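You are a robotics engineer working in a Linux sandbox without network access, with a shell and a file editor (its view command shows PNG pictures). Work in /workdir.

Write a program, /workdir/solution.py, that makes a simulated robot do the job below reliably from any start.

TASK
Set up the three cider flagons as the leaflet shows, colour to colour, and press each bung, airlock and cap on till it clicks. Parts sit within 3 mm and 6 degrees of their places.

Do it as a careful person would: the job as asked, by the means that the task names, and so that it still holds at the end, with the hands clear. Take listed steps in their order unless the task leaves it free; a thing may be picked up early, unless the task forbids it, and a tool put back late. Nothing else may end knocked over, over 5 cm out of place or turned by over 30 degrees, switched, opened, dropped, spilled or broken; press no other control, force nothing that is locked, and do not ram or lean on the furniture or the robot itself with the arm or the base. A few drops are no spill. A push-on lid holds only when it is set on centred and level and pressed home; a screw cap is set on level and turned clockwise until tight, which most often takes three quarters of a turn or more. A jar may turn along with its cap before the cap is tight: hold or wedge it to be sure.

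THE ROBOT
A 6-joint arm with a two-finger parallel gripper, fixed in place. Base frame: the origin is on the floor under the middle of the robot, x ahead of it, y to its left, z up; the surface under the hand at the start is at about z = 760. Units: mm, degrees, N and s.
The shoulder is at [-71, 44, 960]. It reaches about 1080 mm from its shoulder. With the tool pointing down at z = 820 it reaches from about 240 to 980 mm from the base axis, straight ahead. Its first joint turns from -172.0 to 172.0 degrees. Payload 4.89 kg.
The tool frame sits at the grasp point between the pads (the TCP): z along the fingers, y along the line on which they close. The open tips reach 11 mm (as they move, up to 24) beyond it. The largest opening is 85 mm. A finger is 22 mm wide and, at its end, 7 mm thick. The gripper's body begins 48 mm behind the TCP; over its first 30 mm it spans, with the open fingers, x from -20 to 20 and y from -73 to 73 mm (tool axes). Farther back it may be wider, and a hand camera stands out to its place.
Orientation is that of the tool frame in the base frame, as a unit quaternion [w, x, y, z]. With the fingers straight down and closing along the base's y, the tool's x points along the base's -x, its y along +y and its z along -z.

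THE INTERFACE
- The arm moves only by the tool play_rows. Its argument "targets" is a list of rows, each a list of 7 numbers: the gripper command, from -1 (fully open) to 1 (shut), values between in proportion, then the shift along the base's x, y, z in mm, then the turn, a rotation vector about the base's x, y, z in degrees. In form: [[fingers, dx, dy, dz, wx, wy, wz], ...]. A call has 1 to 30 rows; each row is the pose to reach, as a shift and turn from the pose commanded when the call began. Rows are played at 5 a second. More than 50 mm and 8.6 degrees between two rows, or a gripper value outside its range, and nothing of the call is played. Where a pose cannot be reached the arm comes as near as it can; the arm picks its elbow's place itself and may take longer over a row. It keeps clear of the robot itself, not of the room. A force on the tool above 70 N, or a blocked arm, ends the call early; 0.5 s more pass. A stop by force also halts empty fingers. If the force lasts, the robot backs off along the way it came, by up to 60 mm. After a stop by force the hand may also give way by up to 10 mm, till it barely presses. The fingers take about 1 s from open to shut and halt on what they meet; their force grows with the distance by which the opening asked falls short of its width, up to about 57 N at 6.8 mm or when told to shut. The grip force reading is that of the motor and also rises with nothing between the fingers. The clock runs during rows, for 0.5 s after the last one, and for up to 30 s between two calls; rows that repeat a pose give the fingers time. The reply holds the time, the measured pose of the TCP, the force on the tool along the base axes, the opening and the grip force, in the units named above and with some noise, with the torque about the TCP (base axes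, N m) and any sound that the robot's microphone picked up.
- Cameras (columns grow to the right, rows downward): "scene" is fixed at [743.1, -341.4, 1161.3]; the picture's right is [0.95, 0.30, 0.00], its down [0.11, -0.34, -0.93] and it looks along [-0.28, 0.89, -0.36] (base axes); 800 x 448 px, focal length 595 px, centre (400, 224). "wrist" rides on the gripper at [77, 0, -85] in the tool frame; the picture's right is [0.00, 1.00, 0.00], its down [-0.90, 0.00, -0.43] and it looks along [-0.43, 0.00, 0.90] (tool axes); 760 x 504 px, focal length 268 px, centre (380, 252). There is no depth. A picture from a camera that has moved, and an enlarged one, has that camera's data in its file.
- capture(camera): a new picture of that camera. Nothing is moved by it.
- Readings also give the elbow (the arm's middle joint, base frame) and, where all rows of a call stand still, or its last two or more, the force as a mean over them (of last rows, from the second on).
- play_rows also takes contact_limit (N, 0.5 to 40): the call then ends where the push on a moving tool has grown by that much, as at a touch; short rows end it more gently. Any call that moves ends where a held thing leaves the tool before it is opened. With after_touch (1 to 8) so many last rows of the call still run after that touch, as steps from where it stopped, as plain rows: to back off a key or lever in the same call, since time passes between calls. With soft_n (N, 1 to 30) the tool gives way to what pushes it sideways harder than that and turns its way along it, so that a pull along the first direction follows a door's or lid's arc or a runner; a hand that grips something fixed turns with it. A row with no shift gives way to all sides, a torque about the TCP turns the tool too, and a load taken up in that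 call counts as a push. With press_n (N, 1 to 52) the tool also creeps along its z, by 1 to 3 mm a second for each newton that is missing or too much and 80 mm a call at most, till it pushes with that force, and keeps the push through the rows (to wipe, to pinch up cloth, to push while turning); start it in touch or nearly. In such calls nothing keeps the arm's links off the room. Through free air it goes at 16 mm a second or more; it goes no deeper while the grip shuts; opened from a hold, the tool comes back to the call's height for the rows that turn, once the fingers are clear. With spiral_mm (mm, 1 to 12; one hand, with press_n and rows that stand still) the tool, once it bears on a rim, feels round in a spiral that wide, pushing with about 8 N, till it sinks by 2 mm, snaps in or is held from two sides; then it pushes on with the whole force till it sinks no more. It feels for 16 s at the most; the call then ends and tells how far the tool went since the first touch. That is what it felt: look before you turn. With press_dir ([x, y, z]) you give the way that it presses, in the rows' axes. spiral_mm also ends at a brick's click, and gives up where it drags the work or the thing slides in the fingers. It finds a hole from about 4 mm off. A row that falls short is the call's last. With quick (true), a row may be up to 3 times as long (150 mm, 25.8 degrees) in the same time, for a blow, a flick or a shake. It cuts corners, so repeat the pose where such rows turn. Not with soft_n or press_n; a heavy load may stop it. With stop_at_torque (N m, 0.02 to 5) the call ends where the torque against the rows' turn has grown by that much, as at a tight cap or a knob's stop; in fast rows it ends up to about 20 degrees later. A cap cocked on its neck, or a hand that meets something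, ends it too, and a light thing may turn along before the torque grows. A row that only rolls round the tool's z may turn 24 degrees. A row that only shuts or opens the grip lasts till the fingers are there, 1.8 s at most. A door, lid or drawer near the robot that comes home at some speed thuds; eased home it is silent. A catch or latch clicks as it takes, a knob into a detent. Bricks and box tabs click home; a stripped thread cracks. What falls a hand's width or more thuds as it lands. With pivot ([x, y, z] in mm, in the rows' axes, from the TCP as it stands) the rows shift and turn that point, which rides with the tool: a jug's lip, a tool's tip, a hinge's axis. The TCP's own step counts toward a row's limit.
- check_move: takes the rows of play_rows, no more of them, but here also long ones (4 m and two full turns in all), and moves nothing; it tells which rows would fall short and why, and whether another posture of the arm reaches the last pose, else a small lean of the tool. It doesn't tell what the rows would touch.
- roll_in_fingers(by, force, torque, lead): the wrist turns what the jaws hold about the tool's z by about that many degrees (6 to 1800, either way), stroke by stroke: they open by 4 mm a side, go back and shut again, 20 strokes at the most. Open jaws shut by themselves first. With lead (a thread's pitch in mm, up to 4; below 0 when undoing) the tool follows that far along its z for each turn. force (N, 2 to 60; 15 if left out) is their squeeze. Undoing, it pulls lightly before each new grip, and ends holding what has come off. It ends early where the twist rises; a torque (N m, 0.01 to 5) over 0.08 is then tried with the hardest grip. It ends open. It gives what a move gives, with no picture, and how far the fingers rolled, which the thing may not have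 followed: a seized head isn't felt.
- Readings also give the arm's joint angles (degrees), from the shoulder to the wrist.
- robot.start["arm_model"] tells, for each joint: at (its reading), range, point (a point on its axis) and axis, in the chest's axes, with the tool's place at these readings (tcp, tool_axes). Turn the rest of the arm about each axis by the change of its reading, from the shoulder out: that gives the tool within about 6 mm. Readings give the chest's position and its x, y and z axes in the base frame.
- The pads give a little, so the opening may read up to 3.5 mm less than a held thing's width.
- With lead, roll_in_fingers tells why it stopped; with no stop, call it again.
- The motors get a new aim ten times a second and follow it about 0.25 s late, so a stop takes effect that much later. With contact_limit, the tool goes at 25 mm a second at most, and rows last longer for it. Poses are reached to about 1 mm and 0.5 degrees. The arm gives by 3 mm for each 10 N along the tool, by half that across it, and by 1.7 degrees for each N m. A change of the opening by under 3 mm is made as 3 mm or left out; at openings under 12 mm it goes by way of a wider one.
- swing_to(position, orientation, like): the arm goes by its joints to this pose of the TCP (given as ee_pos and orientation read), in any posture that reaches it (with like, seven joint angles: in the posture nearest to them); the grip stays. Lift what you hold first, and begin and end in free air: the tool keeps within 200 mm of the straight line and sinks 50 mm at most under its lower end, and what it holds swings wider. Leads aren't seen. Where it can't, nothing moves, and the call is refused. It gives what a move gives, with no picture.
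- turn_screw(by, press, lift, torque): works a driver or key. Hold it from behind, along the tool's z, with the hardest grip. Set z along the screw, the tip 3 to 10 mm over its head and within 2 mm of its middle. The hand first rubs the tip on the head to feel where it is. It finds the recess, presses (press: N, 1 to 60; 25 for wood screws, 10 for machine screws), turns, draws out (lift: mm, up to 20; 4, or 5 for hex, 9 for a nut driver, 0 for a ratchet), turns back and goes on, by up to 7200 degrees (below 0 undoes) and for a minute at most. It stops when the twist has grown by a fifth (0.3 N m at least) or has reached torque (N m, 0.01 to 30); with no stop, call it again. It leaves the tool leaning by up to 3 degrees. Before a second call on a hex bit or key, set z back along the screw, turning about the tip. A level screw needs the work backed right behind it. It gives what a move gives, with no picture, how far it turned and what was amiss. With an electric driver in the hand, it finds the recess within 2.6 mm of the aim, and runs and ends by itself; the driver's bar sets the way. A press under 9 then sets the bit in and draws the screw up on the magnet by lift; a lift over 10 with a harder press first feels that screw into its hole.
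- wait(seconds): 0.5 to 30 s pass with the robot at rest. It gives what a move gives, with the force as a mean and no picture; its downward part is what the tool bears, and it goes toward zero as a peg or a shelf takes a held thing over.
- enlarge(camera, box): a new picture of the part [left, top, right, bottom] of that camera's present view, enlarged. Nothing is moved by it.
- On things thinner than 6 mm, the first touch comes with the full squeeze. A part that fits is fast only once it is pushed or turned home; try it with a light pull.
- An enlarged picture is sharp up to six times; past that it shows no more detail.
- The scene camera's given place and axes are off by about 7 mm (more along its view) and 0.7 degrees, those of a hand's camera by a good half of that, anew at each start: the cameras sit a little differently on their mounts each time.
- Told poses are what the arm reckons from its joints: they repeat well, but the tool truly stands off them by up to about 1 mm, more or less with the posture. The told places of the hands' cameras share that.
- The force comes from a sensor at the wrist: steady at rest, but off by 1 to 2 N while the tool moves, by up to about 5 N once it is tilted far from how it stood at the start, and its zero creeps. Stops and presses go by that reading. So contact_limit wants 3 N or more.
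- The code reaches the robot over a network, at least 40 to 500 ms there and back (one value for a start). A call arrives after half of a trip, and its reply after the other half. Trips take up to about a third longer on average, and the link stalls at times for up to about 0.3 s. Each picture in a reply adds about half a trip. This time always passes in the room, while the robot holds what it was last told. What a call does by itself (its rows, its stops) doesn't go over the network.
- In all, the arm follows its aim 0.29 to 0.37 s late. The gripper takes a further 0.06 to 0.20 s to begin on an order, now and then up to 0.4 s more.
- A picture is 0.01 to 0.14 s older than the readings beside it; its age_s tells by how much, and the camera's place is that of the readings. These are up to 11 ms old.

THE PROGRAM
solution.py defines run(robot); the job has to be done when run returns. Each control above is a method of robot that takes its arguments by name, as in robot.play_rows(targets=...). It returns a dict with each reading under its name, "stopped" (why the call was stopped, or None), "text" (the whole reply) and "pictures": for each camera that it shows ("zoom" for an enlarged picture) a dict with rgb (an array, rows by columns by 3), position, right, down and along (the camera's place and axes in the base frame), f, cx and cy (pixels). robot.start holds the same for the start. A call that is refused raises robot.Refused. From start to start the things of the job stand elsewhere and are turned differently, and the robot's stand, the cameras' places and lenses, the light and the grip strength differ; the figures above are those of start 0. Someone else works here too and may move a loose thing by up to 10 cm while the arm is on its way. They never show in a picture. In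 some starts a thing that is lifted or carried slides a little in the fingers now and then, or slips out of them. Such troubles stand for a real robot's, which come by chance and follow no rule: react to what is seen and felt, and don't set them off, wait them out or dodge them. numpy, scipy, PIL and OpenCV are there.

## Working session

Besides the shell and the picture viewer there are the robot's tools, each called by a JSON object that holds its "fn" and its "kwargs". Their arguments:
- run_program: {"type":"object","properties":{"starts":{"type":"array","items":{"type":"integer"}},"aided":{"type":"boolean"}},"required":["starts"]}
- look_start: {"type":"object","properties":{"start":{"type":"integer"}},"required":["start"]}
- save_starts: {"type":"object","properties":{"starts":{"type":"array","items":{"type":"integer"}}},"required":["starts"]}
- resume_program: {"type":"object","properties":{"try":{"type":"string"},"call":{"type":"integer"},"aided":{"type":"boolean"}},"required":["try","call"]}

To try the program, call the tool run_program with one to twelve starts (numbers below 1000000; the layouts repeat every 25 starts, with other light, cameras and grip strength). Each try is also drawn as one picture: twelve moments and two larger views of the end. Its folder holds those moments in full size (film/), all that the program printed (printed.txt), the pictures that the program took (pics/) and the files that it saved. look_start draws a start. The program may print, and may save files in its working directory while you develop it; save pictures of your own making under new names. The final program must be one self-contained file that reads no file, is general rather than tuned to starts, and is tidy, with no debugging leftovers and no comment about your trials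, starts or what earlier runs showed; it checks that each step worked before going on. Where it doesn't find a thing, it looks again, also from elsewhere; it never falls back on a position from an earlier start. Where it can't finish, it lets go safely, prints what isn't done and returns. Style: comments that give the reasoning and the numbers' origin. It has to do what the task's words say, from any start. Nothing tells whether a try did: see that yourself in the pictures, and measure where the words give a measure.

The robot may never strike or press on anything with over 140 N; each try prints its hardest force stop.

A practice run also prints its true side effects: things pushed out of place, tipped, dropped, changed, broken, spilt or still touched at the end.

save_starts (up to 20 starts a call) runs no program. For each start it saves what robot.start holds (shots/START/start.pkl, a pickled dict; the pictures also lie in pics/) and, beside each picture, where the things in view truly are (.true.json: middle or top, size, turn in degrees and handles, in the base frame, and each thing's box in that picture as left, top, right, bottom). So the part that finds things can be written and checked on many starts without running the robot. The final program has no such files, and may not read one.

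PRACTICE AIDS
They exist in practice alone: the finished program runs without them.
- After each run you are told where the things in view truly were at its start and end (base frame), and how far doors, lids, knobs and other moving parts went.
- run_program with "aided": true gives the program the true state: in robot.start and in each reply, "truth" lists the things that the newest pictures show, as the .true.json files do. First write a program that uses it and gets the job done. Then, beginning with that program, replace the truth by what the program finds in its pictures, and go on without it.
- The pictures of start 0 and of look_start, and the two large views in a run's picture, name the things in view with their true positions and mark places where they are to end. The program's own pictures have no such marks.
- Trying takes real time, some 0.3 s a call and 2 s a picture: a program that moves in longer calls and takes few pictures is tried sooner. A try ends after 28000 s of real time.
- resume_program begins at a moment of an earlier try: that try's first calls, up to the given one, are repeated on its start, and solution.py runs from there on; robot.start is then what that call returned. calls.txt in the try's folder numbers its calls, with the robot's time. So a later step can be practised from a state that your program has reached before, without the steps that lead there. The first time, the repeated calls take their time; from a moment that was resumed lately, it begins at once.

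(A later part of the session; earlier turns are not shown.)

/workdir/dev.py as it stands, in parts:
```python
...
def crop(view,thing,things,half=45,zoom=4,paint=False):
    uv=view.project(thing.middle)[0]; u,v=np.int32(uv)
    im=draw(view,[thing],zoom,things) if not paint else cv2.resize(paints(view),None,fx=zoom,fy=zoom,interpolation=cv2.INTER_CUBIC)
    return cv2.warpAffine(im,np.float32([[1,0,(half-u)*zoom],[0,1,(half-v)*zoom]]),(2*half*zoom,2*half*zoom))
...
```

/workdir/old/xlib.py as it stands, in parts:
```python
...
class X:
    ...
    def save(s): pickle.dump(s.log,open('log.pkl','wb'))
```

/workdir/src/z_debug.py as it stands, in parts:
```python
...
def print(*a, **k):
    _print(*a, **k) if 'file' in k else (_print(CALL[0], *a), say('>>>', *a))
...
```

{"fn": "run_program", "kwargs": {"starts": [402,406,408,410,414,415,417,418,419,420,421,422]}}

```text
start 402: the program ran to its end; ended at 1914 s after 795 calls; force stops 0; side effects: none; picture: runs/055_start402/film.png
truly, at the start (base frame, mm): stoneware flagon middle [524.0, 639.0, 807.0], turned 62.0 degrees; stoneware flagon middle [713.0, 808.0, 807.0], turned -156.0 degrees; stoneware flagon middle [475.0, 449.0, 807.0], turned -102.0 degrees; bung middle [667.0, 454.0, 753.0], turned 77.0 degrees; airlock middle [707.0, 591.0, 764.0], turned 128.0 degrees; dust cap middle [739.0, 161.0, 746.0], turned -77.0 degrees; bung middle [414.0, 519.0, 753.0], turned -53.0 degrees; airlock middle [828.0, 624.0, 756.0], turned 121.0 degrees; dust cap middle [648.0, 374.0, 746.0], turned -24.0 degrees; bung middle [703.0, 289.0, 753.0], turned 137.0 degrees; airlock middle [826.0, 331.0, 757.0], turned -134.0 degrees; dust cap middle [622.0, 501.0, 746.0], turned -163.0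 degrees; apple middle [147.0, 532.0, 793.0], turned -153.0 degrees; apple middle [212.0, 594.0, 792.0], turned 130.0 degrees; apple middle [275.0, 659.0, 791.0], turned -145.0 degrees; quince middle [364.0, 739.0, 801.0], turned 44.0 degrees
truly, at the end (base frame, mm): stoneware flagon middle [682.0, 601.0, 813.0], turned -46.0 degrees; stoneware flagon middle [759.0, 525.0, 813.0], turned -45.0 degrees; stoneware flagon middle [834.0, 450.0, 813.0], turned -46.0 degrees; bung middle [682.0, 601.0, 881.0], turned 46.0 degrees; airlock middle [682.0, 601.0, 907.0], turned 178.0 degrees; dust cap middle [682.0, 601.0, 940.0], turned -46.0 degrees; bung middle [759.0, 525.0, 881.0], turned 47.0 degrees; airlock middle [759.0, 525.0, 907.0], turned -132.0 degrees; dust cap middle [759.0, 525.0, 940.0], turned 127.0 degrees; bung middle [834.0, 450.0, 881.0], turned -47.0 degrees; airlock middle [834.0, 450.0, 907.0], turned -128.0 degrees; dust cap middle [834.0, 450.0, 940.0], turned -179.0 degrees; airlock stand middle [921.0, 377.0, 755.0], turned -45.0 degrees
truly, parts that move: balance beam turns from 0 (shut) to 8 (open) degrees: -0 at the start, -0 to -0 on the way, -0 at the end
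Trying again: the blue bung has not clicked
All three flagons are set up.

start 406: the program ran to its end; ended at 1608 s after 770 calls; force stops 0; side effects: none; picture: runs/055_start406/film.png
truly, at the start (base frame, mm): stoneware flagon middle [475.0, 668.0, 807.0], turned 94.0 degrees; stoneware flagon middle [644.0, 816.0, 807.0], turned 80.0 degrees; stoneware flagon middle [329.0, 485.0, 807.0], turned 92.0 degrees; bung middle [712.0, 588.0, 753.0], turned -12.0 degrees; airlock middle [857.0, 273.0, 756.0], turned 52.0 degrees; dust cap middle [549.0, 331.0, 746.0], turned -26.0 degrees; bung middle [584.0, 227.0, 753.0], turned -55.0 degrees; airlock middle [631.0, 492.0, 763.0], turned -64.0 degrees; dust cap middle [678.0, 276.0, 746.0], turned -130.0 degrees; bung middle [467.0, 417.0, 753.0], turned 56.0 degrees; airlock middle [837.0, 446.0, 756.0], turned 35.0 degrees; dust cap middle [675.0, 127.0, 746.0], turned 79.0 degrees; cheese mould middle [841.0, 160.0, 771.0], turned -45.0 degrees; airlock stand middle [815.0, 342.0, 755.0], turned -45.0 degrees; cheese mould middle [884.0, 68.0, 771.0], turned -45.0 degrees
truly, at the end (base frame, mm): stoneware flagon middle [576.0, 567.0, 813.0], turned -45.0 degrees; stoneware flagon middle [653.0, 490.0, 813.0], turned -44.0 degrees; stoneware flagon middle [728.0, 414.0, 813.0], turned -44.0 degrees; bung middle [576.0, 567.0, 881.0], turned -136.0 degrees; airlock middle [576.0, 567.0, 907.0], turned 179.0 degrees; dust cap middle [576.0, 567.0, 940.0], turned 93.0 degrees; bung middle [653.0, 490.0, 881.0], turned 46.0 degrees; airlock middle [653.0, 490.0, 907.0], turned -40.0 degrees; dust cap middle [653.0, 490.0, 940.0], turned 13.0 degrees; bung middle [728.0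, 414.0, 881.0], turned 134.0 degrees; airlock middle [728.0, 414.0, 907.0], turned -40.0 degrees; dust cap middle [728.0, 414.0, 940.0], turned 164.0 degrees; airlock stand middle [815.0, 342.0, 755.0], turned -45.0 degrees
truly, parts that move: balance beam turns from 0 (shut) to 8 (open) degrees: -0 at the start, -0 to -0 on the way, -0 at the end; left balance pan turns from -10 (shut) to 10 (open) degrees: 0 at the start, 0 to 0 on the way, 0 at the end
All three flagons are set up.

start 408: the program ran to its end; ended at 1820 s after 810 calls; force stops 1, the hardest at 71 N; side effects: none; picture: runs/055_start408/film.png
truly, at the start (base frame, mm): stoneware flagon middle [536.0, 753.0, 807.0], turned -3.0 degrees; stoneware flagon middle [630.0, 879.0, 807.0], turned 55.0 degrees; stoneware flagon middle [355.0, 536.0, 807.0], turned -50.0 degrees; bung middle [745.0, 228.0, 753.0], turned -133.0 degrees; airlock middle [723.0, 374.0, 756.0], turned 87.0 degrees; dust cap middle [887.0, 372.0, 746.0], turned -59.0 degrees; bung middle [613.0, 496.0, 753.0], turned -133.0 degrees; airlock middle [803.0, 637.0, 756.0], turned -128.0 degrees; dust cap middle [518.0, 301.0, 746.0], turned 80.0 degrees; bung middle [451.0, 598.0, 753.0], turned -148.0 degrees; airlock middle [982.0, 438.0, 756.0], turned -115.0 degrees; dust cap middle [615.0, 377.0, 746.0], turned 99.0 degrees; apple middle [76.0, 602.0, 793.0], turned -153.0 degrees; apple middle [141.0, 665.0, 792.0], turned 130.0 degrees; apple middle [204.0, 729.0, 791.0], turned -145.0 degrees
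truly, at the end (base frame, mm): stoneware flagon middle [612.0, 672.0, 813.0], turned -45.0 degrees; stoneware flagon middle [688.0, 596.0, 813.0], turned -45.0 degrees; stoneware flagon middle [764.0, 520.0, 813.0], turned -45.0 degrees; bung middle [612.0, 672.0, 881.0], turned -45.0 degrees; airlock middle [612.0, 672.0, 907.0], turned -44.0 degrees; dust cap middle [612.0, 672.0, 940.0], turned -14.0 degrees; bung middle [688.0, 596.0, 881.0], turned -134.0 degrees; airlock middle [688.0, 596.0, 907.0], turned -132.0 degrees; dust cap middle [688.0, 596.0, 940.0], turned 95.0 degrees; bung middle [764.0, 520.0, 881.0], turned -45.0 degrees; airlock middle [764.0, 520.0, 907.0], turned -41.0 degrees; dust cap middle [764.0, 520.0, 940.0], turned -112.0 degrees; airlock stand middle [850.0, 448.0, 755.0], turned -45.0 degrees
truly, parts that move: balance beam turns from 0 (shut) to 8 (open) degrees: -0 at the start, -0 to -0 on the way, -0 at the end; left balance pan turns from -10 (shut) to 10 (open) degrees: 0 at the start, 0 to 0 on the way, 0 at the end
Trying again: stopped in row 5: the held thing left the tool; the commanded pose is now the measured one
All three flagons are set up.

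start 410: the program ran to its end; ended at 2160 s after 980 calls; force stops 0; side effects: none; picture: runs/055_start410/film.png
truly, at the start (base frame, mm): stoneware flagon middle [491.0, 675.0, 807.0], turned -34.0 degrees; stoneware flagon middle [604.0, 771.0, 807.0], turned -116.0 degrees; stoneware flagon middle [399.0, 581.0, 807.0], turned 106.0 degrees; bung middle [618.0, 370.0, 753.0], turned 170.0 degrees; airlock middle [555.0, 297.0, 756.0], turned 115.0 degrees; dust cap middle [843.0, 520.0, 746.0], turned -56.0 degrees; bung middle [773.0, 588.0, 753.0], turned -99.0 degrees; airlock middle [922.0, 321.0, 756.0], turned 169.0 degrees; dust cap middle [687.0, 325.0, 746.0], turned 159.0 degrees; bung middle [444.0, 453.0, 753.0], turned -104.0 degrees; airlock middle [762.0, 455.0, 762.0], turned 48.0 degrees; dust cap middle [785.0, 262.0, 746.0], turned -16.0 degrees; cheese mould middle [877.0, 196.0, 771.0], turned -45.0 degrees; cheese mould middle [919.0, 104.0, 771.0], turned -45.0 degrees
truly, at the end (base frame, mm): stoneware flagon middle [612.0, 601.0, 813.0], turned -43.0 degrees; stoneware flagon middle [687.0, 526.0, 813.0], turned -46.0 degrees; stoneware flagon middle [765.0, 448.0, 813.0], turned -43.0 degrees; bung middle [612.0, 601.0, 881.0], turned 49.0 degrees; airlock middle [612.0, 601.0, 907.0], turned -44.0 degrees; dust cap middle [612.0, 601.0, 940.0], turned -56.0 degrees; bung middle [687.0, 526.0, 881.0], turned 46.0 degrees; airlock middle [687.0, 526.0, 907.0], turned -33.0 degrees; dust cap middle [687.0, 526.0, 940.0], turned 69.0 degrees; bung middle [765.0, 448.0, 881.0], turned 47.0 degrees; airlock middle [765.0, 448.0, 907.0], turned -140.0 degrees; dust cap middle [765.0, 448.0, 940.0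], turned 119.0 degrees; airlock stand middle [850.0, 377.0, 755.0], turned -45.0 degrees
truly, parts that move: left balance pan turns from -10 (shut) to 10 (open) degrees: 0 at the start, 0 to 0 on the way, 0 at the end; balance beam turns from 0 (shut) to 8 (open) degrees: -0 at the start, -0 to -0 on the way, -0 at the end; right balance pan turns from -10 (shut) to 10 (open) degrees: 0 at the start, 0 to 0 on the way, 0 at the end
Trying again: the yellow bung is no longer where it was seen
Trying again: the yellow bung is no longer where it was seen
Trying again: the yellow bung is no longer where it was seen
Trying again: the yellow bung has to be laid better first
All three flagons are set up.

start 414: the program ran to its end; ended at 1688 s after 782 calls; force stops 0; side effects: none; picture: runs/055_start414/film.png
truly, at the start (base frame, mm): stoneware flagon middle [531.0, 590.0, 807.0], turned 179.0 degrees; stoneware flagon middle [536.0, 405.0, 807.0], turned -88.0 degrees; stoneware flagon middle [528.0, 698.0, 807.0], turned -177.0 degrees; bung middle [221.0, 731.0, 753.0], turned -133.0 degrees; airlock middle [0.0, 533.0, 756.0], turned 97.0 degrees; dust cap middle [454.0, 826.0, 746.0], turned -168.0 degrees; bung middle [441.0, 485.0, 753.0], turned 177.0 degrees; airlock middle [240.0, 699.0, 756.0], turned -25.0 degrees; dust cap middle [132.0, 487.0, 746.0], turned -35.0 degrees; bung middle [261.0, 848.0, 753.0], turned 63.0 degrees; airlock middle [90.0, 729.0, 756.0], turned -113.0 degrees; dust cap middle [385.0, 764.0, 746.0], turned -88.0 degrees; cider flagons leaflet middle [219.0, 338.0, 873.0], turned -179.0 degrees; airlock stand middle [65.0, 582.0, 755.0], turned 180.0 degrees; tumbler middle [740.0, 400.0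, 808.0], turned 180.0 degrees
truly, at the end (base frame, mm): stoneware flagon middle [394.0, 592.0, 813.0], turned -179.0 degrees; stoneware flagon middle [286.0, 593.0, 813.0], turned -177.0 degrees; stoneware flagon middle [176.0, 592.0, 813.0], turned -176.0 degrees; bung middle [394.0, 592.0, 881.0], turned 1.0 degrees; airlock middle [394.0, 592.0, 907.0], turned -36.0 degrees; dust cap middle [394.0, 592.0, 940.0], turned 42.0 degrees; bung middle [286.0, 593.0, 881.0], turned 5.0 degrees; airlock middle [286.0, 593.0, 907.0], turned -122.0 degrees; dust cap middle [286.0, 593.0, 940.0], turned 115.0 degrees; bung middle [176.0, 592.0, 881.0], turned 6.0 degrees; airlock middle [176.0, 592.0, 907.0], turned 150.0 degrees; dust cap middle [176.0, 592.0, 940.0], turned -88.0 degrees; airlock stand middle [65.0, 582.0, 755.0], turned 180.0 degrees; cider flagons leaflet middle [219.0, 338.0, 873.0], turned -179.0 degrees
truly, parts that move: left balance pan turns from -10 (shut) to 10 (open) degrees: 0 at the start, 0 to 0 on the way, 0 at the end; balance beam turns from 0 (shut) to 8 (open) degrees: -0 at the start, -0 to -0 on the way, -0 at the end
All three flagons are set up.

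start 415: the program ran to its end; ended at 1755 s after 766 calls; force stops 0; side effects: none; picture: runs/055_start415/film.png
truly, at the start (base frame, mm): stoneware flagon middle [464.0, 738.0, 807.0], turned -114.0 degrees; stoneware flagon middle [584.0, 854.0, 807.0], turned -73.0 degrees; stoneware flagon middle [337.0, 521.0, 807.0], turned -161.0 degrees; bung middle [416.0, 444.0, 753.0], turned -149.0 degrees; airlock middle [663.0, 558.0, 762.0], turned -165.0 degrees; dust cap middle [509.0, 420.0, 746.0], turned 29.0 degrees; bung middle [734.0, 615.0, 753.0], turned -36.0 degrees; airlock middle [539.0, 439.0, 756.0], turned 31.0 degrees; dust cap middle [712.0, 318.0, 746.0], turned 3.0 degrees; bung middle [633.0, 730.0, 753.0], turned -64.0 degrees; airlock middle [572.0, 230.0, 756.0], turned -120.0 degrees; dust cap middle [577.0, 342.0, 746.0], turned -89.0 degrees; apple middle [105.0, 630.0, 792.0], turned 130.0 degrees; apple middle [41.0, 567.0, 793.0], turned -153.0 degrees; apple middle [169.0, 694.0, 791.0], turned -145.0 degrees; quince middle [258.0, 774.0, 801.0], turned 44.0 degrees
truly, at the end (base frame, mm): stoneware flagon middle [577.0, 638.0, 813.0], turned -44.0 degrees; stoneware flagon middle [653.0, 560.0, 813.0], turned -46.0 degrees; stoneware flagon middle [729.0, 486.0, 813.0], turned -43.0 degrees; bung middle [577.0, 638.0, 881.0], turned 137.0 degrees; airlock middle [577.0, 638.0, 907.0], turned -51.0 degrees; dust cap middle [577.0, 638.0, 940.0], turned 29.0 degrees; bung middle [653.0, 560.0, 881.0], turned -134.0 degrees; airlock middle [653.0, 560.0, 907.0], turned -180.0 degrees; dust cap middle [653.0, 560.0, 940.0], turned 153.0 degrees; bung middle [729.0, 486.0, 881.0], turned 47.0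 degrees; airlock middle [729.0, 486.0, 907.0], turned -60.0 degrees; dust cap middle [729.0, 486.0, 940.0], turned 61.0 degrees
truly, parts that move: left balance pan turns from -10 (shut) to 10 (open) degrees: 0 at the start, 0 to 0 on the way, 0 at the end; balance beam turns from 0 (shut) to 8 (open) degrees: -0 at the start, -0 to -0 on the way, -0 at the end
Trying again: the red flagon is no longer where it was seen
All three flagons are set up.

start 417: the program ran to its end; ended at 1974 s after 832 calls; force stops 0; side effects: none; picture: runs/055_start417/film.png
truly, at the start (base frame, mm): stoneware flagon middle [271.0, -728.0, 807.0], turned 54.0 degrees; stoneware flagon middle [149.0, -596.0, 807.0], turned 31.0 degrees; stoneware flagon middle [408.0, -882.0, 807.0], turned -120.0 degrees; bung middle [411.0, -407.0, 753.0], turned 77.0 degrees; airlock middle [336.0, -468.0, 756.0], turned -133.0 degrees; dust cap middle [649.0, -753.0, 746.0], turned 4.0 degrees; bung middle [563.0, -630.0, 753.0], turned 85.0 degrees; airlock middle [427.0, -541.0, 762.0], turned 115.0 degrees; dust cap middle [492.0, -787.0, 746.0], turned 76.0 degrees; bung middle [689.0, -550.0, 753.0], turned 148.0 degrees; airlock middle [615.0, -312.0, 756.0], turned -72.0 degrees; dust cap middle [353.0, -795.0, 746.0], turned -148.0 degrees; cider flagons leaflet middle [286.0, -332.0, 873.0], turned 45.0 degrees; tumbler middle [-28.0, -735.0, 808.0], turned 45.0 degrees
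truly, at the end (base frame, mm): stoneware flagon middle [352.0, -627.0, 813.0], turned 46.0 degrees; stoneware flagon middle [428.0, -550.0, 813.0], turned 48.0 degrees; stoneware flagon middle [505.0, -473.0, 813.0], turned 47.0 degrees; bung middle [352.0, -627.0, 881.0], turned 45.0 degrees; airlock middle [352.0, -627.0, 907.0], turned 129.0 degrees; dust cap middle [352.0, -627.0, 940.0], turned -26.0 degrees; bung middle [428.0, -550.0, 881.0], turned -132.0 degrees; airlock middle [428.0, -550.0, 907.0], turned -37.0 degrees; dust cap middle [428.0, -550.0, 940.0], turned -119.0 degrees; bung middle [505.0, -474.0, 881.0], turned -43.0 degrees; airlock middle [505.0, -474.0, 907.0], turned 40.0 degrees; dust cap middle [505.0, -474.0, 940.0], turned -103.0 degrees; airlock stand middle [578.0, -387.0, 755.0], turned 45.0 degrees
truly, parts that move: left balance pan turns from -10 (shut) to 10 (open) degrees: 0 at the start, 0 to 0 on the way, 0 at the end; balance beam turns from 0 (shut) to 8 (open) degrees: -0 at the start, -0 to -0 on the way, -0 at the end
All three flagons are set up.

start 418: the program ran to its end; ended at 1686 s after 769 calls; force stops 0; side effects: none; picture: runs/055_start418/film.png
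truly, at the start (base frame, mm): stoneware flagon middle [403.0, 661.0, 807.0], turned -32.0 degrees; stoneware flagon middle [494.0, 790.0, 807.0], turned 93.0 degrees; stoneware flagon middle [350.0, 510.0, 807.0], turned 97.0 degrees; bung middle [506.0, 451.0, 753.0], turned 25.0 degrees; airlock middle [839.0, 292.0, 756.0], turned 17.0 degrees; dust cap middle [722.0, 589.0, 746.0], turned 150.0 degrees; bung middle [607.0, 700.0, 753.0], turned 128.0 degrees; airlock middle [778.0, 507.0, 756.0], turned -131.0 degrees; dust cap middle [515.0, 281.0, 746.0], turned -66.0 degrees; bung middle [737.0, 259.0, 753.0], turned -123.0 degrees; airlock middle [601.0, 328.0, 756.0], turned 39.0 degrees; dust cap middle [551.0, 402.0, 746.0], turned 47.0 degrees; apple middle [70.0, 594.0, 792.0], turned 130.0 degrees; apple middle [6.0, 532.0, 793.0], turned -153.0 degrees; apple middle [133.0, 659.0, 791.0], turned -145.0 degrees; right balance pan middle [18.0, 795.0, 877.0], turned to 0.0 degrees (shut -10.0, open 10.0)
truly, at the end (base frame, mm): stoneware flagon middle [542.0, 601.0, 813.0], turned -45.0 degrees; stoneware flagon middle [617.0, 526.0, 813.0], turned -43.0 degrees; stoneware flagon middle [694.0, 448.0, 813.0], turned -42.0 degrees; bung middle [542.0, 601.0, 881.0], turned -43.0 degrees; airlock middle [542.0, 601.0, 907.0], turned 168.0 degrees; dust cap middle [542.0, 601.0, 940.0], turned 15.0 degrees; bung middle [617.0, 526.0, 881.0], turned -132.0 degrees; airlock middle [617.0, 526.0, 907.0], turned -98.0 degrees; dust cap middle [617.0, 526.0, 940.0], turned 77.0 degrees; bung middle [694.0, 448.0, 881.0], turned 138.0 degrees; airlock middle [694.0, 448.0, 907.0], turned -60.0 degrees; dust cap middle [694.0, 448.0, 940.0], turned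 -163.0 degrees
truly, parts that move: right balance pan turns from -10 (shut) to 10 (open) degrees: 0 at the start, 0 to 0 on the way, 0 at the end; left balance pan turns from -10 (shut) to 10 (open) degrees: 0 at the start, 0 to 0 on the way, 0 at the end
All three flagons are set up.

start 419: the program ran to its end; ended at 1667 s after 794 calls; force stops 0; side effects: none; picture: runs/055_start419/film.png
truly, at the start (base frame, mm): stoneware flagon middle [406.0, 389.0, 807.0], turned 160.0 degrees; stoneware flagon middle [524.0, 847.0, 807.0], turned 72.0 degrees; stoneware flagon middle [288.0, 561.0, 807.0], turned -112.0 degrees; bung middle [351.0, 466.0, 753.0], turned -166.0 degrees; airlock middle [651.0, 622.0, 756.0], turned -40.0 degrees; dust cap middle [507.0, 286.0, 746.0], turned 51.0 degrees; bung middle [410.0, 750.0, 753.0], turned 100.0 degrees; airlock middle [855.0, 349.0, 756.0], turned 59.0 degrees; dust cap middle [600.0, 282.0, 746.0], turned -54.0 degrees; bung middle [603.0, 688.0, 753.0], turned 103.0 degrees; airlock middle [715.0, 568.0, 756.0], turned -50.0 degrees; dust cap middle [479.0, 472.0, 746.0], turned -131.0 degrees; cheese mould middle [771.0, 231.0, 771.0], turned -45.0 degrees; airlock stand middle [745.0, 412.0, 755.0], turned -45.0 degrees; cheese mould middle [813.0, 139.0, 771.0], turned -45.0 degrees
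truly, at the end (base frame, mm): stoneware flagon middle [507.0, 638.0, 813.0], turned -45.0 degrees; stoneware flagon middle [583.0, 560.0, 813.0], turned -43.0 degrees; stoneware flagon middle [659.0, 484.0, 813.0], turned -44.0 degrees; bung middle [507.0, 638.0, 881.0], turned 135.0 degrees; airlock middle [507.0, 638.0, 907.0], turned 141.0 degrees; dust cap middle [507.0, 638.0, 940.0], turned -45.0 degrees; bung middle [583.0, 560.0, 881.0], turned -131.0 degrees; airlock middle [583.0, 560.0, 907.0], turned -123.0 degrees; dust cap middle [583.0, 560.0, 940.0], turned -101.0 degrees; bung middle [659.0, 484.0, 881.0], turned -135.0 degrees; airlock middle [659.0, 484.0, 907.0], turned -54.0 degrees; dust cap middle [659.0, 484.0, 940.0], turned -132.0 degrees
truly, parts that move: left balance pan turns from -10 (shut) to 10 (open) degrees: 0 at the start, 0 to 0 on the way, 0 at the end
Trying again: the red cap is no longer where it was seen
All three flagons are set up.

start 420: the program ran to its end; ended at 1674 s after 781 calls; force stops 0; side effects: none; picture: runs/055_start420/film.png
truly, at the start (base frame, mm): stoneware flagon middle [464.0, 680.0, 807.0], turned -106.0 degrees; stoneware flagon middle [598.0, 862.0, 807.0], turned -3.0 degrees; stoneware flagon middle [452.0, 495.0, 807.0], turned -60.0 degrees; bung middle [599.0, 511.0, 753.0], turned -18.0 degrees; airlock middle [691.0, 705.0, 760.0], turned 73.0 degrees; dust cap middle [833.0, 592.0, 746.0], turned -115.0 degrees; bung middle [633.0, 392.0, 753.0], turned -125.0 degrees; airlock middle [743.0, 430.0, 763.0], turned -118.0 degrees; dust cap middle [658.0, 475.0, 746.0], turned 123.0 degrees; bung middle [543.0, 539.0, 753.0], turned 4.0 degrees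; airlock middle [751.0, 299.0, 756.0], turned 0.0 degrees; dust cap middle [356.0, 621.0, 746.0], turned -17.0 degrees; cheese mould middle [877.0, 266.0, 771.0], turned -45.0 degrees; cheese mould middle [919.0, 174.0, 771.0], turned -45.0 degrees
truly, at the end (base frame, mm): stoneware flagon middle [611.0, 673.0, 813.0], turned -45.0 degrees; stoneware flagon middle [689.0, 596.0, 813.0], turned -44.0 degrees; stoneware flagon middle [763.0, 521.0, 813.0], turned -46.0 degrees; bung middle [611.0, 673.0, 881.0], turned -45.0 degrees; airlock middle [611.0, 673.0, 907.0], turned -60.0 degrees; dust cap middle [611.0, 673.0, 940.0], turned 21.0 degrees; bung middle [689.0, 596.0, 881.0], turned 137.0 degrees; airlock middle [689.0, 596.0, 907.0], turned -90.0 degrees; dust cap middle [689.0, 596.0, 940.0], turned -147.0 degrees; bung middle [763.0, 521.0, 881.0], turned -45.0 degrees; airlock middle [763.0, 521.0, 907.0], turned -112.0 degrees; dust cap middle [763.0, 521.0, 940.0], turned 58.0 degrees; airlock stand middle [850.0, 448.0, 755.0], turned -45.0 degrees
truly, parts that move: left balance pan turns from -10 (shut) to 10 (open) degrees: 0 at the start, 0 to 0 on the way, 0 at the end; balance beam turns from 0 (shut) to 8 (open) degrees: -0 at the start, -0 to -0 on the way, -0 at the end; right balance pan turns from -10 (shut) to 10 (open) degrees: 0 at the start, 0 to 0 on the way, 0 at the end
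Trying again: stopped in row 5: the held thing left the tool; the commanded pose is now the measured one
All three flagons are set up.

start 421: the program ran to its end; ended at 1518 s after 718 calls; force stops 1, the hardest at 78 N; side effects: none; picture: runs/055_start421/film.png
truly, at the start (base frame, mm): stoneware flagon middle [473.0, 739.0, 807.0], turned -38.0 degrees; stoneware flagon middle [598.0, 855.0, 807.0], turned 53.0 degrees; stoneware flagon middle [344.0, 601.0, 807.0], turned 142.0 degrees; bung middle [442.0, 579.0, 753.0], turned 174.0 degrees; airlock middle [519.0, 344.0, 756.0], turned -85.0 degrees; dust cap middle [615.0, 252.0, 746.0], turned -54.0 degrees; bung middle [597.0, 731.0, 753.0], turned -62.0 degrees; airlock middle [890.0, 518.0, 756.0], turned 86.0 degrees; dust cap middle [495.0, 432.0, 746.0], turned 42.0 degrees; bung middle [718.0, 650.0, 753.0], turned -124.0 degrees; airlock middle [900.0, 301.0, 756.0], turned -103.0 degrees; dust cap middle [617.0, 373.0, 746.0], turned -27.0 degrees
truly, at the end (base frame, mm): stoneware flagon middle [577.0, 636.0, 813.0], turned -46.0 degrees; stoneware flagon middle [654.0, 561.0, 813.0], turned -47.0 degrees; stoneware flagon middle [729.0, 483.0, 813.0], turned -45.0 degrees; bung middle [577.0, 636.0, 881.0], turned -45.0 degrees; airlock middle [577.0, 636.0, 907.0], turned -170.0 degrees; dust cap middle [577.0, 636.0, 940.0], turned 35.0 degrees; bung middle [654.0, 561.0, 881.0], turned -135.0 degrees; airlock middle [654.0, 561.0, 907.0], turned 72.0 degrees; dust cap middle [654.0, 561.0, 940.0], turned -168.0 degrees; bung middle [729.0, 483.0, 881.0], turned 137.0 degrees; airlock middle [729.0, 483.0, 907.0], turned -104.0 degrees; dust cap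 middle [729.0, 483.0, 940.0], turned -87.0 degrees
truly, parts that move: left balance pan turns from -10 (shut) to 10 (open) degrees: 0 at the start, 0 to 0 on the way, 0 at the end
All three flagons are set up.

start 422: the program ran to its end; ended at 1605 s after 760 calls; force stops 0; side effects: none; picture: runs/055_start422/film.png
truly, at the start (base frame, mm): stoneware flagon middle [433.0, 672.0, 807.0], turned -38.0 degrees; stoneware flagon middle [547.0, 818.0, 807.0], turned 78.0 degrees; stoneware flagon middle [323.0, 526.0, 807.0], turned -16.0 degrees; bung middle [715.0, 620.0, 753.0], turned -68.0 degrees; airlock middle [704.0, 320.0, 756.0], turned -30.0 degrees; dust cap middle [541.0, 488.0, 746.0], turned -70.0 degrees; bung middle [488.0, 424.0, 753.0], turned 99.0 degrees; airlock middle [899.0, 350.0, 756.0], turned -113.0 degrees; dust cap middle [584.0, 316.0, 746.0], turned -73.0 degrees; bung middle [591.0, 420.0, 753.0], turned -75.0 degrees; airlock middle [749.0, 201.0, 756.0], turned -71.0 degrees; dust cap middle [460.0, 539.0, 746.0], turned 78.0 degrees; cheese mould middle [841.0, 231.0, 771.0], turned -45.0 degrees; cheese mould middle [884.0, 139.0, 771.0], turned -45.0 degrees
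truly, at the end (base frame, mm): stoneware flagon middle [575.0, 638.0, 813.0], turned -44.0 degrees; stoneware flagon middle [652.0, 562.0, 813.0], turned -45.0 degrees; stoneware flagon middle [729.0, 486.0, 813.0], turned -42.0 degrees; bung middle [575.0, 638.0, 881.0], turned -136.0 degrees; airlock middle [575.0, 638.0, 907.0], turned 164.0 degrees; dust cap middle [575.0, 638.0, 940.0], turned -70.0 degrees; bung middle [652.0, 562.0, 881.0], turned 48.0 degrees; airlock middle [652.0, 562.0, 907.0], turned -28.0 degrees; dust cap middle [652.0, 562.0, 940.0], turned 77.0 degrees; bung middle [729.0, 486.0, 881.0], turned -130.0 degrees; airlock middle [729.0, 486.0, 907.0], turned -60.0 degrees; dust cap middle [729.0, 486.0, 940.0], turned 78.0 degrees
truly, parts that move: right balance pan turns from -10 (shut) to 10 (open) degrees: 0 at the start, 0 to 0 on the way, 0 at the end; left balance pan turns from -10 (shut) to 10 (open) degrees: 0 at the start, 0 to 0 on the way, 0 at the end; balance beam turns from 0 (shut) to 8 (open) degrees: -0 at the start, -0 to -0 on the way, -0 at the end
Trying again: the yellow flagon is no longer where it was seen
All three flagons are set up.
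```

```bash
cd /workdir && cmp solution.py old/final_v3.py && echo same; ls runs/055_start402 runs/055_start402/film; cat mc.py | head -40; python -c "
from PIL import Image
print(Image.open('runs/055_start402/film.png').size)"
```

```text
same
runs/055_start402:
calls.txt
film
film.png
pics
printed.txt
solution.py

runs/055_start402/film:
00_0s.png
01_38s.png
02_147s.png
03_218s.png
04_314s.png
05_439s.png
06_686s.png
07_938s.png
08_1159s.png
09_1360s.png
10_1673s.png
11_1914s.png
"""Monte Carlo: parts dropped near the tray; is there a plan? mc.py LAYOUT N STATE"""
from off import *
def mkjob(i):
    vs,truth,things=found(i); st=pickle.load(open(f'shots/{i}/start.pkl','rb'))
    class R: start=st
    j=Job(R); j.fixed=[t for t in things if t.kind not in KINDS]; j.table=Table(j.fixed[0]); j.table.learn_mat(vs); j.table.learn_clutter(vs,things); return j
def drop(j,rng,kind):
    rel=j.table.relief(j.things(),clutter=False); tray=j.table.tray; lv=j.table.level
    while True:
        tilt=rng.choice({'airlock':[90],'bung':[0,66,66,90,180],'cap':[0,180]}[kind]); ax=turn(tilt*heading(rng.uniform(0,360)))@UP
        p=Thing(kind,'red',(np.zeros(3),axes_about(ax))); at=tray.world([rng.uniform(-230,280),rng.uniform(-130,160),0])
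        floor=rel.depth(at*[1,1,0],0)
        if floor>lv+21: continue
        p.pose=shifted(p.pose,[*(at-p.middle)[:2],floor-p.corners[:,2].min()])
        sk=lambda:p.world(np.vstack([q.skin(4.) for q in p.pieces])); S=sk()
        if rel.depth(S,0).max()>.5: continue
        d=heading(rng.uniform(0,360))
        for s in range(60):
            if rel.depth(S+d*(s+1),0).max()>.5: break
        else: continue
        p.pose=shifted(p.pose,d*s)
        if abs(rel.depth(p.middle*[1,1,0],0)-floor)<.5: return p
if __name__=='__main__':
  rng=np.random.default_rng(int(sys.argv[1])); C=Counter()
  for i in map(int,sys.argv[3:]):
    j=mkjob(i)
    for n in range(int(sys.argv[2])):
        kind=KINDS[1+n%3]; cnt=0 if rng.random()<.3 else KINDS.index(kind); j.stacks={}; j.loose={}
        if cnt: j.stacks={c:Thing('flagon',c,j.seat(c,'flagon'),stack_shape(cnt)) for c in COLOURS}
        p=drop(j,rng,kind); j.loose={p.key:p}; at=j.table.tray.local(p.middle); ax=p.axis@j.table.tray.pose[1]; log=[]; t0=time.time(); j.parked.clear(); j.handy.clear()
        for k in range(6):
            if not j.is_awkward(p.key): log.append('ok'); break
            j.parked[p.key]+=1; pl=j.plan_parking(p)
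            if pl: p.pose=pl[0]; log.append('park%.0f%s'%(pl[1].cost,'E'*(pl[1].width==LENGTH[kind]))); continue
            pl=plan_shove(j.kinematics,p,j.table.relief(j.things(p)),j.table.relief([p],clutter=False))
            if not pl: log.append('STUCK'); break
            D=j.table.relief([p],clutter=False).depth(placed(pl[0],hand_skin(0)[0]),0).max()>0
            p.pose=shifted(p.pose,pl[1]*.9); p.pose=shifted(p.pose,UP*j.table.relief(j.fixed,clutter=False).depth(p.corners,0).max())
            log.append('shove%s%.0f/%.0f'%('D'*bool(D),heading_of(pl[1]@j.table.tray.pose[1]),angle_between(pl[0][1][:,2],-UP)))
        key='STUCK' if log[-1]!='ok' else 'shove' if any('shove' in l for l in log) else 'fine'; C[kind,key]+=1
(1280, 1000)
```

```bash
cd /workdir && for s in 402 406 408 410 414 415 417 418 419 420 421 422; do echo "== $s"; cat runs/055_start$s/printed.txt; done; head -5 runs/055_start408/calls.txt; grep -n -i "force\|left the tool\|thud" runs/055_start408/calls.txt | head; grep -n -i "force\|left the tool\|thud" runs/055_start421/calls.txt | head
```

```text
== 402
Trying again: the blue bung has not clicked
All three flagons are set up.
== 406
All three flagons are set up.
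== 408
Trying again: stopped in row 5: the held thing left the tool; the commanded pose is now the measured one
All three flagons are set up.
== 410
Trying again: the yellow bung is no longer where it was seen
Trying again: the yellow bung is no longer where it was seen
Trying again: the yellow bung is no longer where it was seen
Trying again: the yellow bung has to be laid better first
All three flagons are set up.
== 414
All three flagons are set up.
== 415
Trying again: the red flagon is no longer where it was seen
All three flagons are set up.
== 417
All three flagons are set up.
== 418
All three flagons are set up.
== 419
Trying again: the red cap is no longer where it was seen
All three flagons are set up.
== 420
Trying again: stopped in row 5: the held thing left the tool; the commanded pose is now the measured one
All three flagons are set up.
== 421
All three flagons are set up.
== 422
Trying again: the yellow flagon is no longer where it was seen
All three flagons are set up.
1 1.6 s play_rows
2 7.2 s play_rows
3 7.4 s capture
4 13.3 s play_rows
5 13.5 s capture
```

```bash
cd /workdir && python - <<'E'
from PIL import Image, ImageDraw
import glob
S=[402,406,408,410,414,415,417,418,419,420,421,422]
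ims=[]
for s in S:
    f=Image.open(f'runs/055_start{s}/film.png').convert('RGB')
    w,h=f.size
    im=f.crop((0,h-440,640,h)).resize((560,385))
    ImageDraw.Draw(im).text((5,25),str(s),fill=(255,0,255))
    ims.append(im)
for k in range(2):
    M=Image.new('RGB',(560*3,385*2))
    for i,im in enumerate(ims[6*k:6*k+6]): M.paste(im,(560*(i%3),385*(i//3)))
    M.save(f'v/end055_{k}.png')
E
cat zs.py | head -30
```

```text
"""zs.py RUN FROM TO [out] : montage of the enlarged pictures between two call numbers"""
import sys,glob,cv2,numpy as np
from PIL import Image
from tools import mont
run,a,b=sys.argv[1],int(sys.argv[2]),int(sys.argv[3])
fs=sorted([(int(f.split('/')[-1].split('_')[0]),f) for f in glob.glob(f'runs/{run}/pics/*_zoom.png')])
ims=[]
for n,f in fs:
    if a<=n<=b:
        im=cv2.resize(np.array(Image.open(f).convert('RGB')),(300,200),interpolation=cv2.INTER_AREA)
        im=np.uint8(255*(im/255)**0.7)
        cv2.putText(im,str(n),(4,18),0,.6,(255,255,255),2); ims.append(im)
mont(ims,sys.argv[4] if len(sys.argv)>4 else 'v/a.png',5)
```

View /workdir/runs/055_start410/film.png

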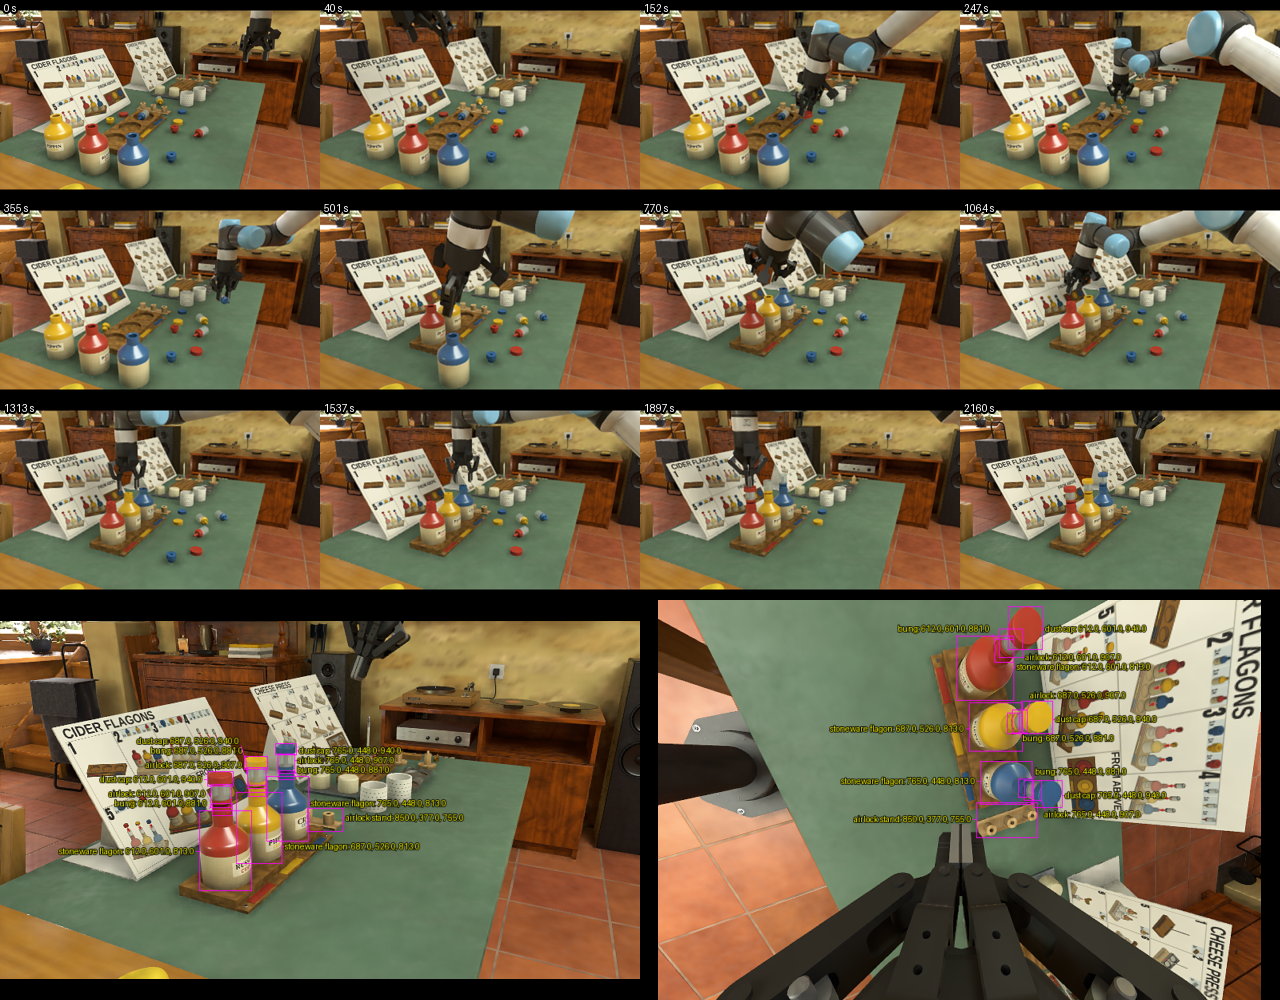

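```bash
cd /workdir && python - <<'E'
from PIL import Image, ImageDraw
import glob
S=[402,406,408,410,414,415,417,418,419,420,421,422]
ims=[]
for s in S:
    f=sorted(glob.glob(f'runs/055_start{s}/film/11_*.png'))[0]
    im=Image.open(f).convert('RGB'); w,h=im.size
    im=im.crop((int(w*.15),int(h*.15),int(w*.85),h)).resize((560,381))
    ImageDraw.Draw(im).text((5,5),str(s),fill=(255,0,255))
    ims.append(im)
for k in range(2):
    M=Image.new('RGB',(560*3,381*2))
    for i,im in enumerate(ims[6*k:6*k+6]): M.paste(im,(560*(i%3),381*(i//3)))
    M.save(f'v/end055_{k}.png')
E
```

```text
(no output)
```

View /workdir/v/end055_0.png

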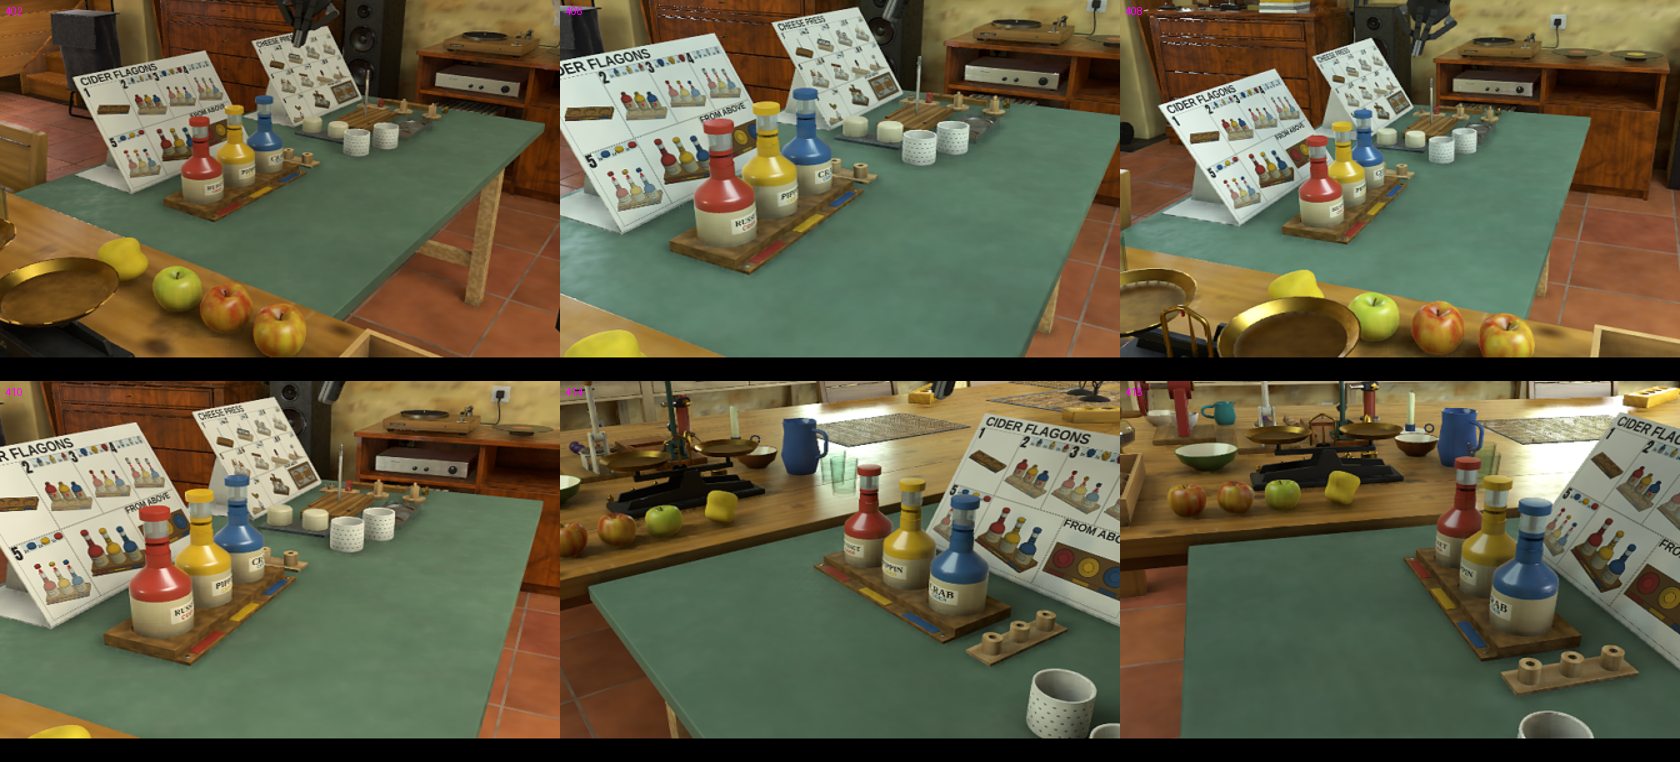

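View /workdir/v/end055_1.png

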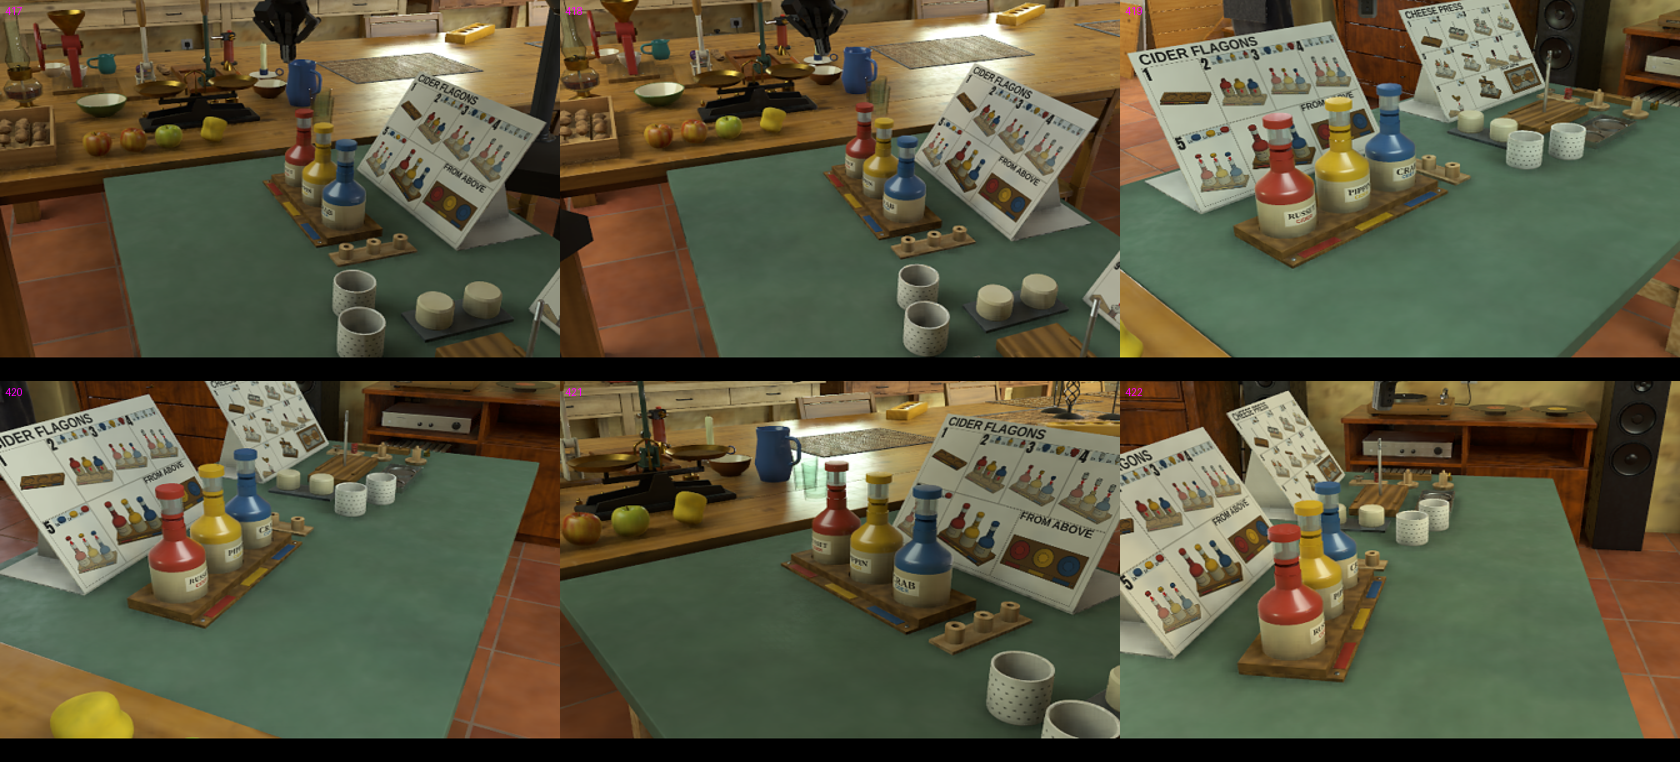

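```bash
cd /workdir && ls runs/055_start410/pics | grep -c zoom.png; ls runs/055_start410/pics | grep zoom.png | sort -n | head -60 | tr '\n' ' '; python zs.py 055_start410 30 190 v/a.png; sed -n '30,190p' runs/055_start410/calls.txt | awk '{printf "%s:%s:%s ", $1,$2,substr($4,1,4)}'
```

```text
163
041_zoom.png 044_zoom.png 048_zoom.png 055_zoom.png 059_zoom.png 070_zoom.png 073_zoom.png 078_zoom.png 082_zoom.png 086_zoom.png 091_zoom.png 098_zoom.png 101_zoom.png 109_zoom.png 113_zoom.png 131_zoom.png 134_zoom.png 138_zoom.png 144_zoom.png 147_zoom.png 156_zoom.png 160_zoom.png 162_zoom.png 166_zoom.png 173_zoom.png 175_zoom.png 183_zoom.png 187_zoom.png 190_zoom.png 193_zoom.png 197_zoom.png 201_zoom.png 207_zoom.png 211_zoom.png 218_zoom.png 222_zoom.png 226_zoom.png 229_zoom.png 246_zoom.png 249_zoom.png 251_zoom.png 256_zoom.png 262_zoom.png 266_zoom.png 275_zoom.png 279_zoom.png 282_zoom.png 285_zoom.png 289_zoom.png 295_zoom.png 301_zoom.png 302_zoom.png 343_zoom.png 348_zoom.png 363_zoom.png 368_zoom.png 380_zoom.png 384_zoom.png 386_zoom.png 400_zoom.png 30:120.5:enla 31:124.9:play 32:125.1:capt 33:125.3:enla 34:131.8:play 35:136.4:play 36:136.6:enla 37:137.9:play 38:140.7:play 39:142.7:play 40:144.4:play 41:146.6:play 42:146.8:enla 43:152.0:play 44:155.6:play 45:155.7:enla 46:158.3:play 47:159.4:play 48:163.2:play 49:165.0:play 50:166.5:play 51:180.8:play 52:182.2:play 53:182.3:capt 54:182.6:enla 55:187.4:play 56:187.5:capt 57:187.8:enla 58:196.4:play 59:201.2:play 60:204.4:play 61:204.6:enla 62:217.7:play 63:217.8:capt 64:218.0:enla 65:223.1:play 66:224.5:play 67:224.6:capt 68:224.8:enla 69:232.5:play 70:237.4:play 71:240.2:play 72:240.3:enla 73:241.8:play 74:244.7:play 75:246.7:play 76:248.5:play 77:250.7:play 78:250.8:enla 79:256.5:play 80:258.3:play 81:258.4:enla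 82:261.3:play 83:264.9:play 84:266.7:play 85:268.5:play 86:273.0:play 87:273.1:capt 88:273.4:enla 89:277.8:play 90:277.9:capt 91:278.1:enla 92:283.9:play 93:284.1:capt 94:288.9:play 95:289.0:capt 96:291.9:play 97:292.2:capt 98:297.3:play 99:299.3:play 100:299.4:capt 101:303.4:play 102:303.6:capt 103:308.5:play 104:308.7:capt 105:318.6:play 106:318.8:capt 107:319.0:enla 108:323.9:play 109:324.0:capt 110:324.2:enla 111:331.9:play 112:336.9:play 113:337.1:enla 114:338.4:play 115:341.2:play 116:343.2:play 117:345.0:play 118:347.1:play 119:347.3:enla 120:353.1:play 121:354.6:play 122:354.8:enla 123:357.7:play 124:361.3:play 125:363.1:play 126:364.7:play 127:369.8:play 128:372.2:play 129:372.4:capt 130:372.7:enla 131:377.3:play 132:377.4:capt 133:377.6:enla 134:383.6:play 135:383.8:enla 136:385.4:play 137:390.3:play 138:394.1:play 139:394.2:enla 140:395.6:play 141:398.3:play 142:400.3:play 143:402.1:play 144:403.6:play 145:403.8:enla 146:408.1:play 147:408.3:enla 148:410.7:play 149:414.0:play 150:415.8:play 151:417.4:play 152:422.5:play 153:422.7:capt 154:422.9:enla 155:428.0:play 156:430.2:play 157:430.3:capt 158:430.6:enla 159:434.8:play 160:434.9:capt 161:435.2:enla 162:439.4:play 163:439.6:capt 164:439.8:enla 165:445.4:play 166:447.0:play 167:447.2:enla 168:448.8:play 169:453.6:play 170:456.8:play 171:457.0:enla 172:458.4:play 173:461.1:play 174:463.1:play 175:464.9:play 176:466.5:play 177:466.6:enla 178:472.6:play 179:475.0:play 180:475.2:enla 181:477.6:play 182:480.9:play 183:482.6:play 184:484.2:play 185:488.8:play 186:488.9:capt 187:489.1:enla 188:494.2:play 189:496.1:play 190:496.3:capt 
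```

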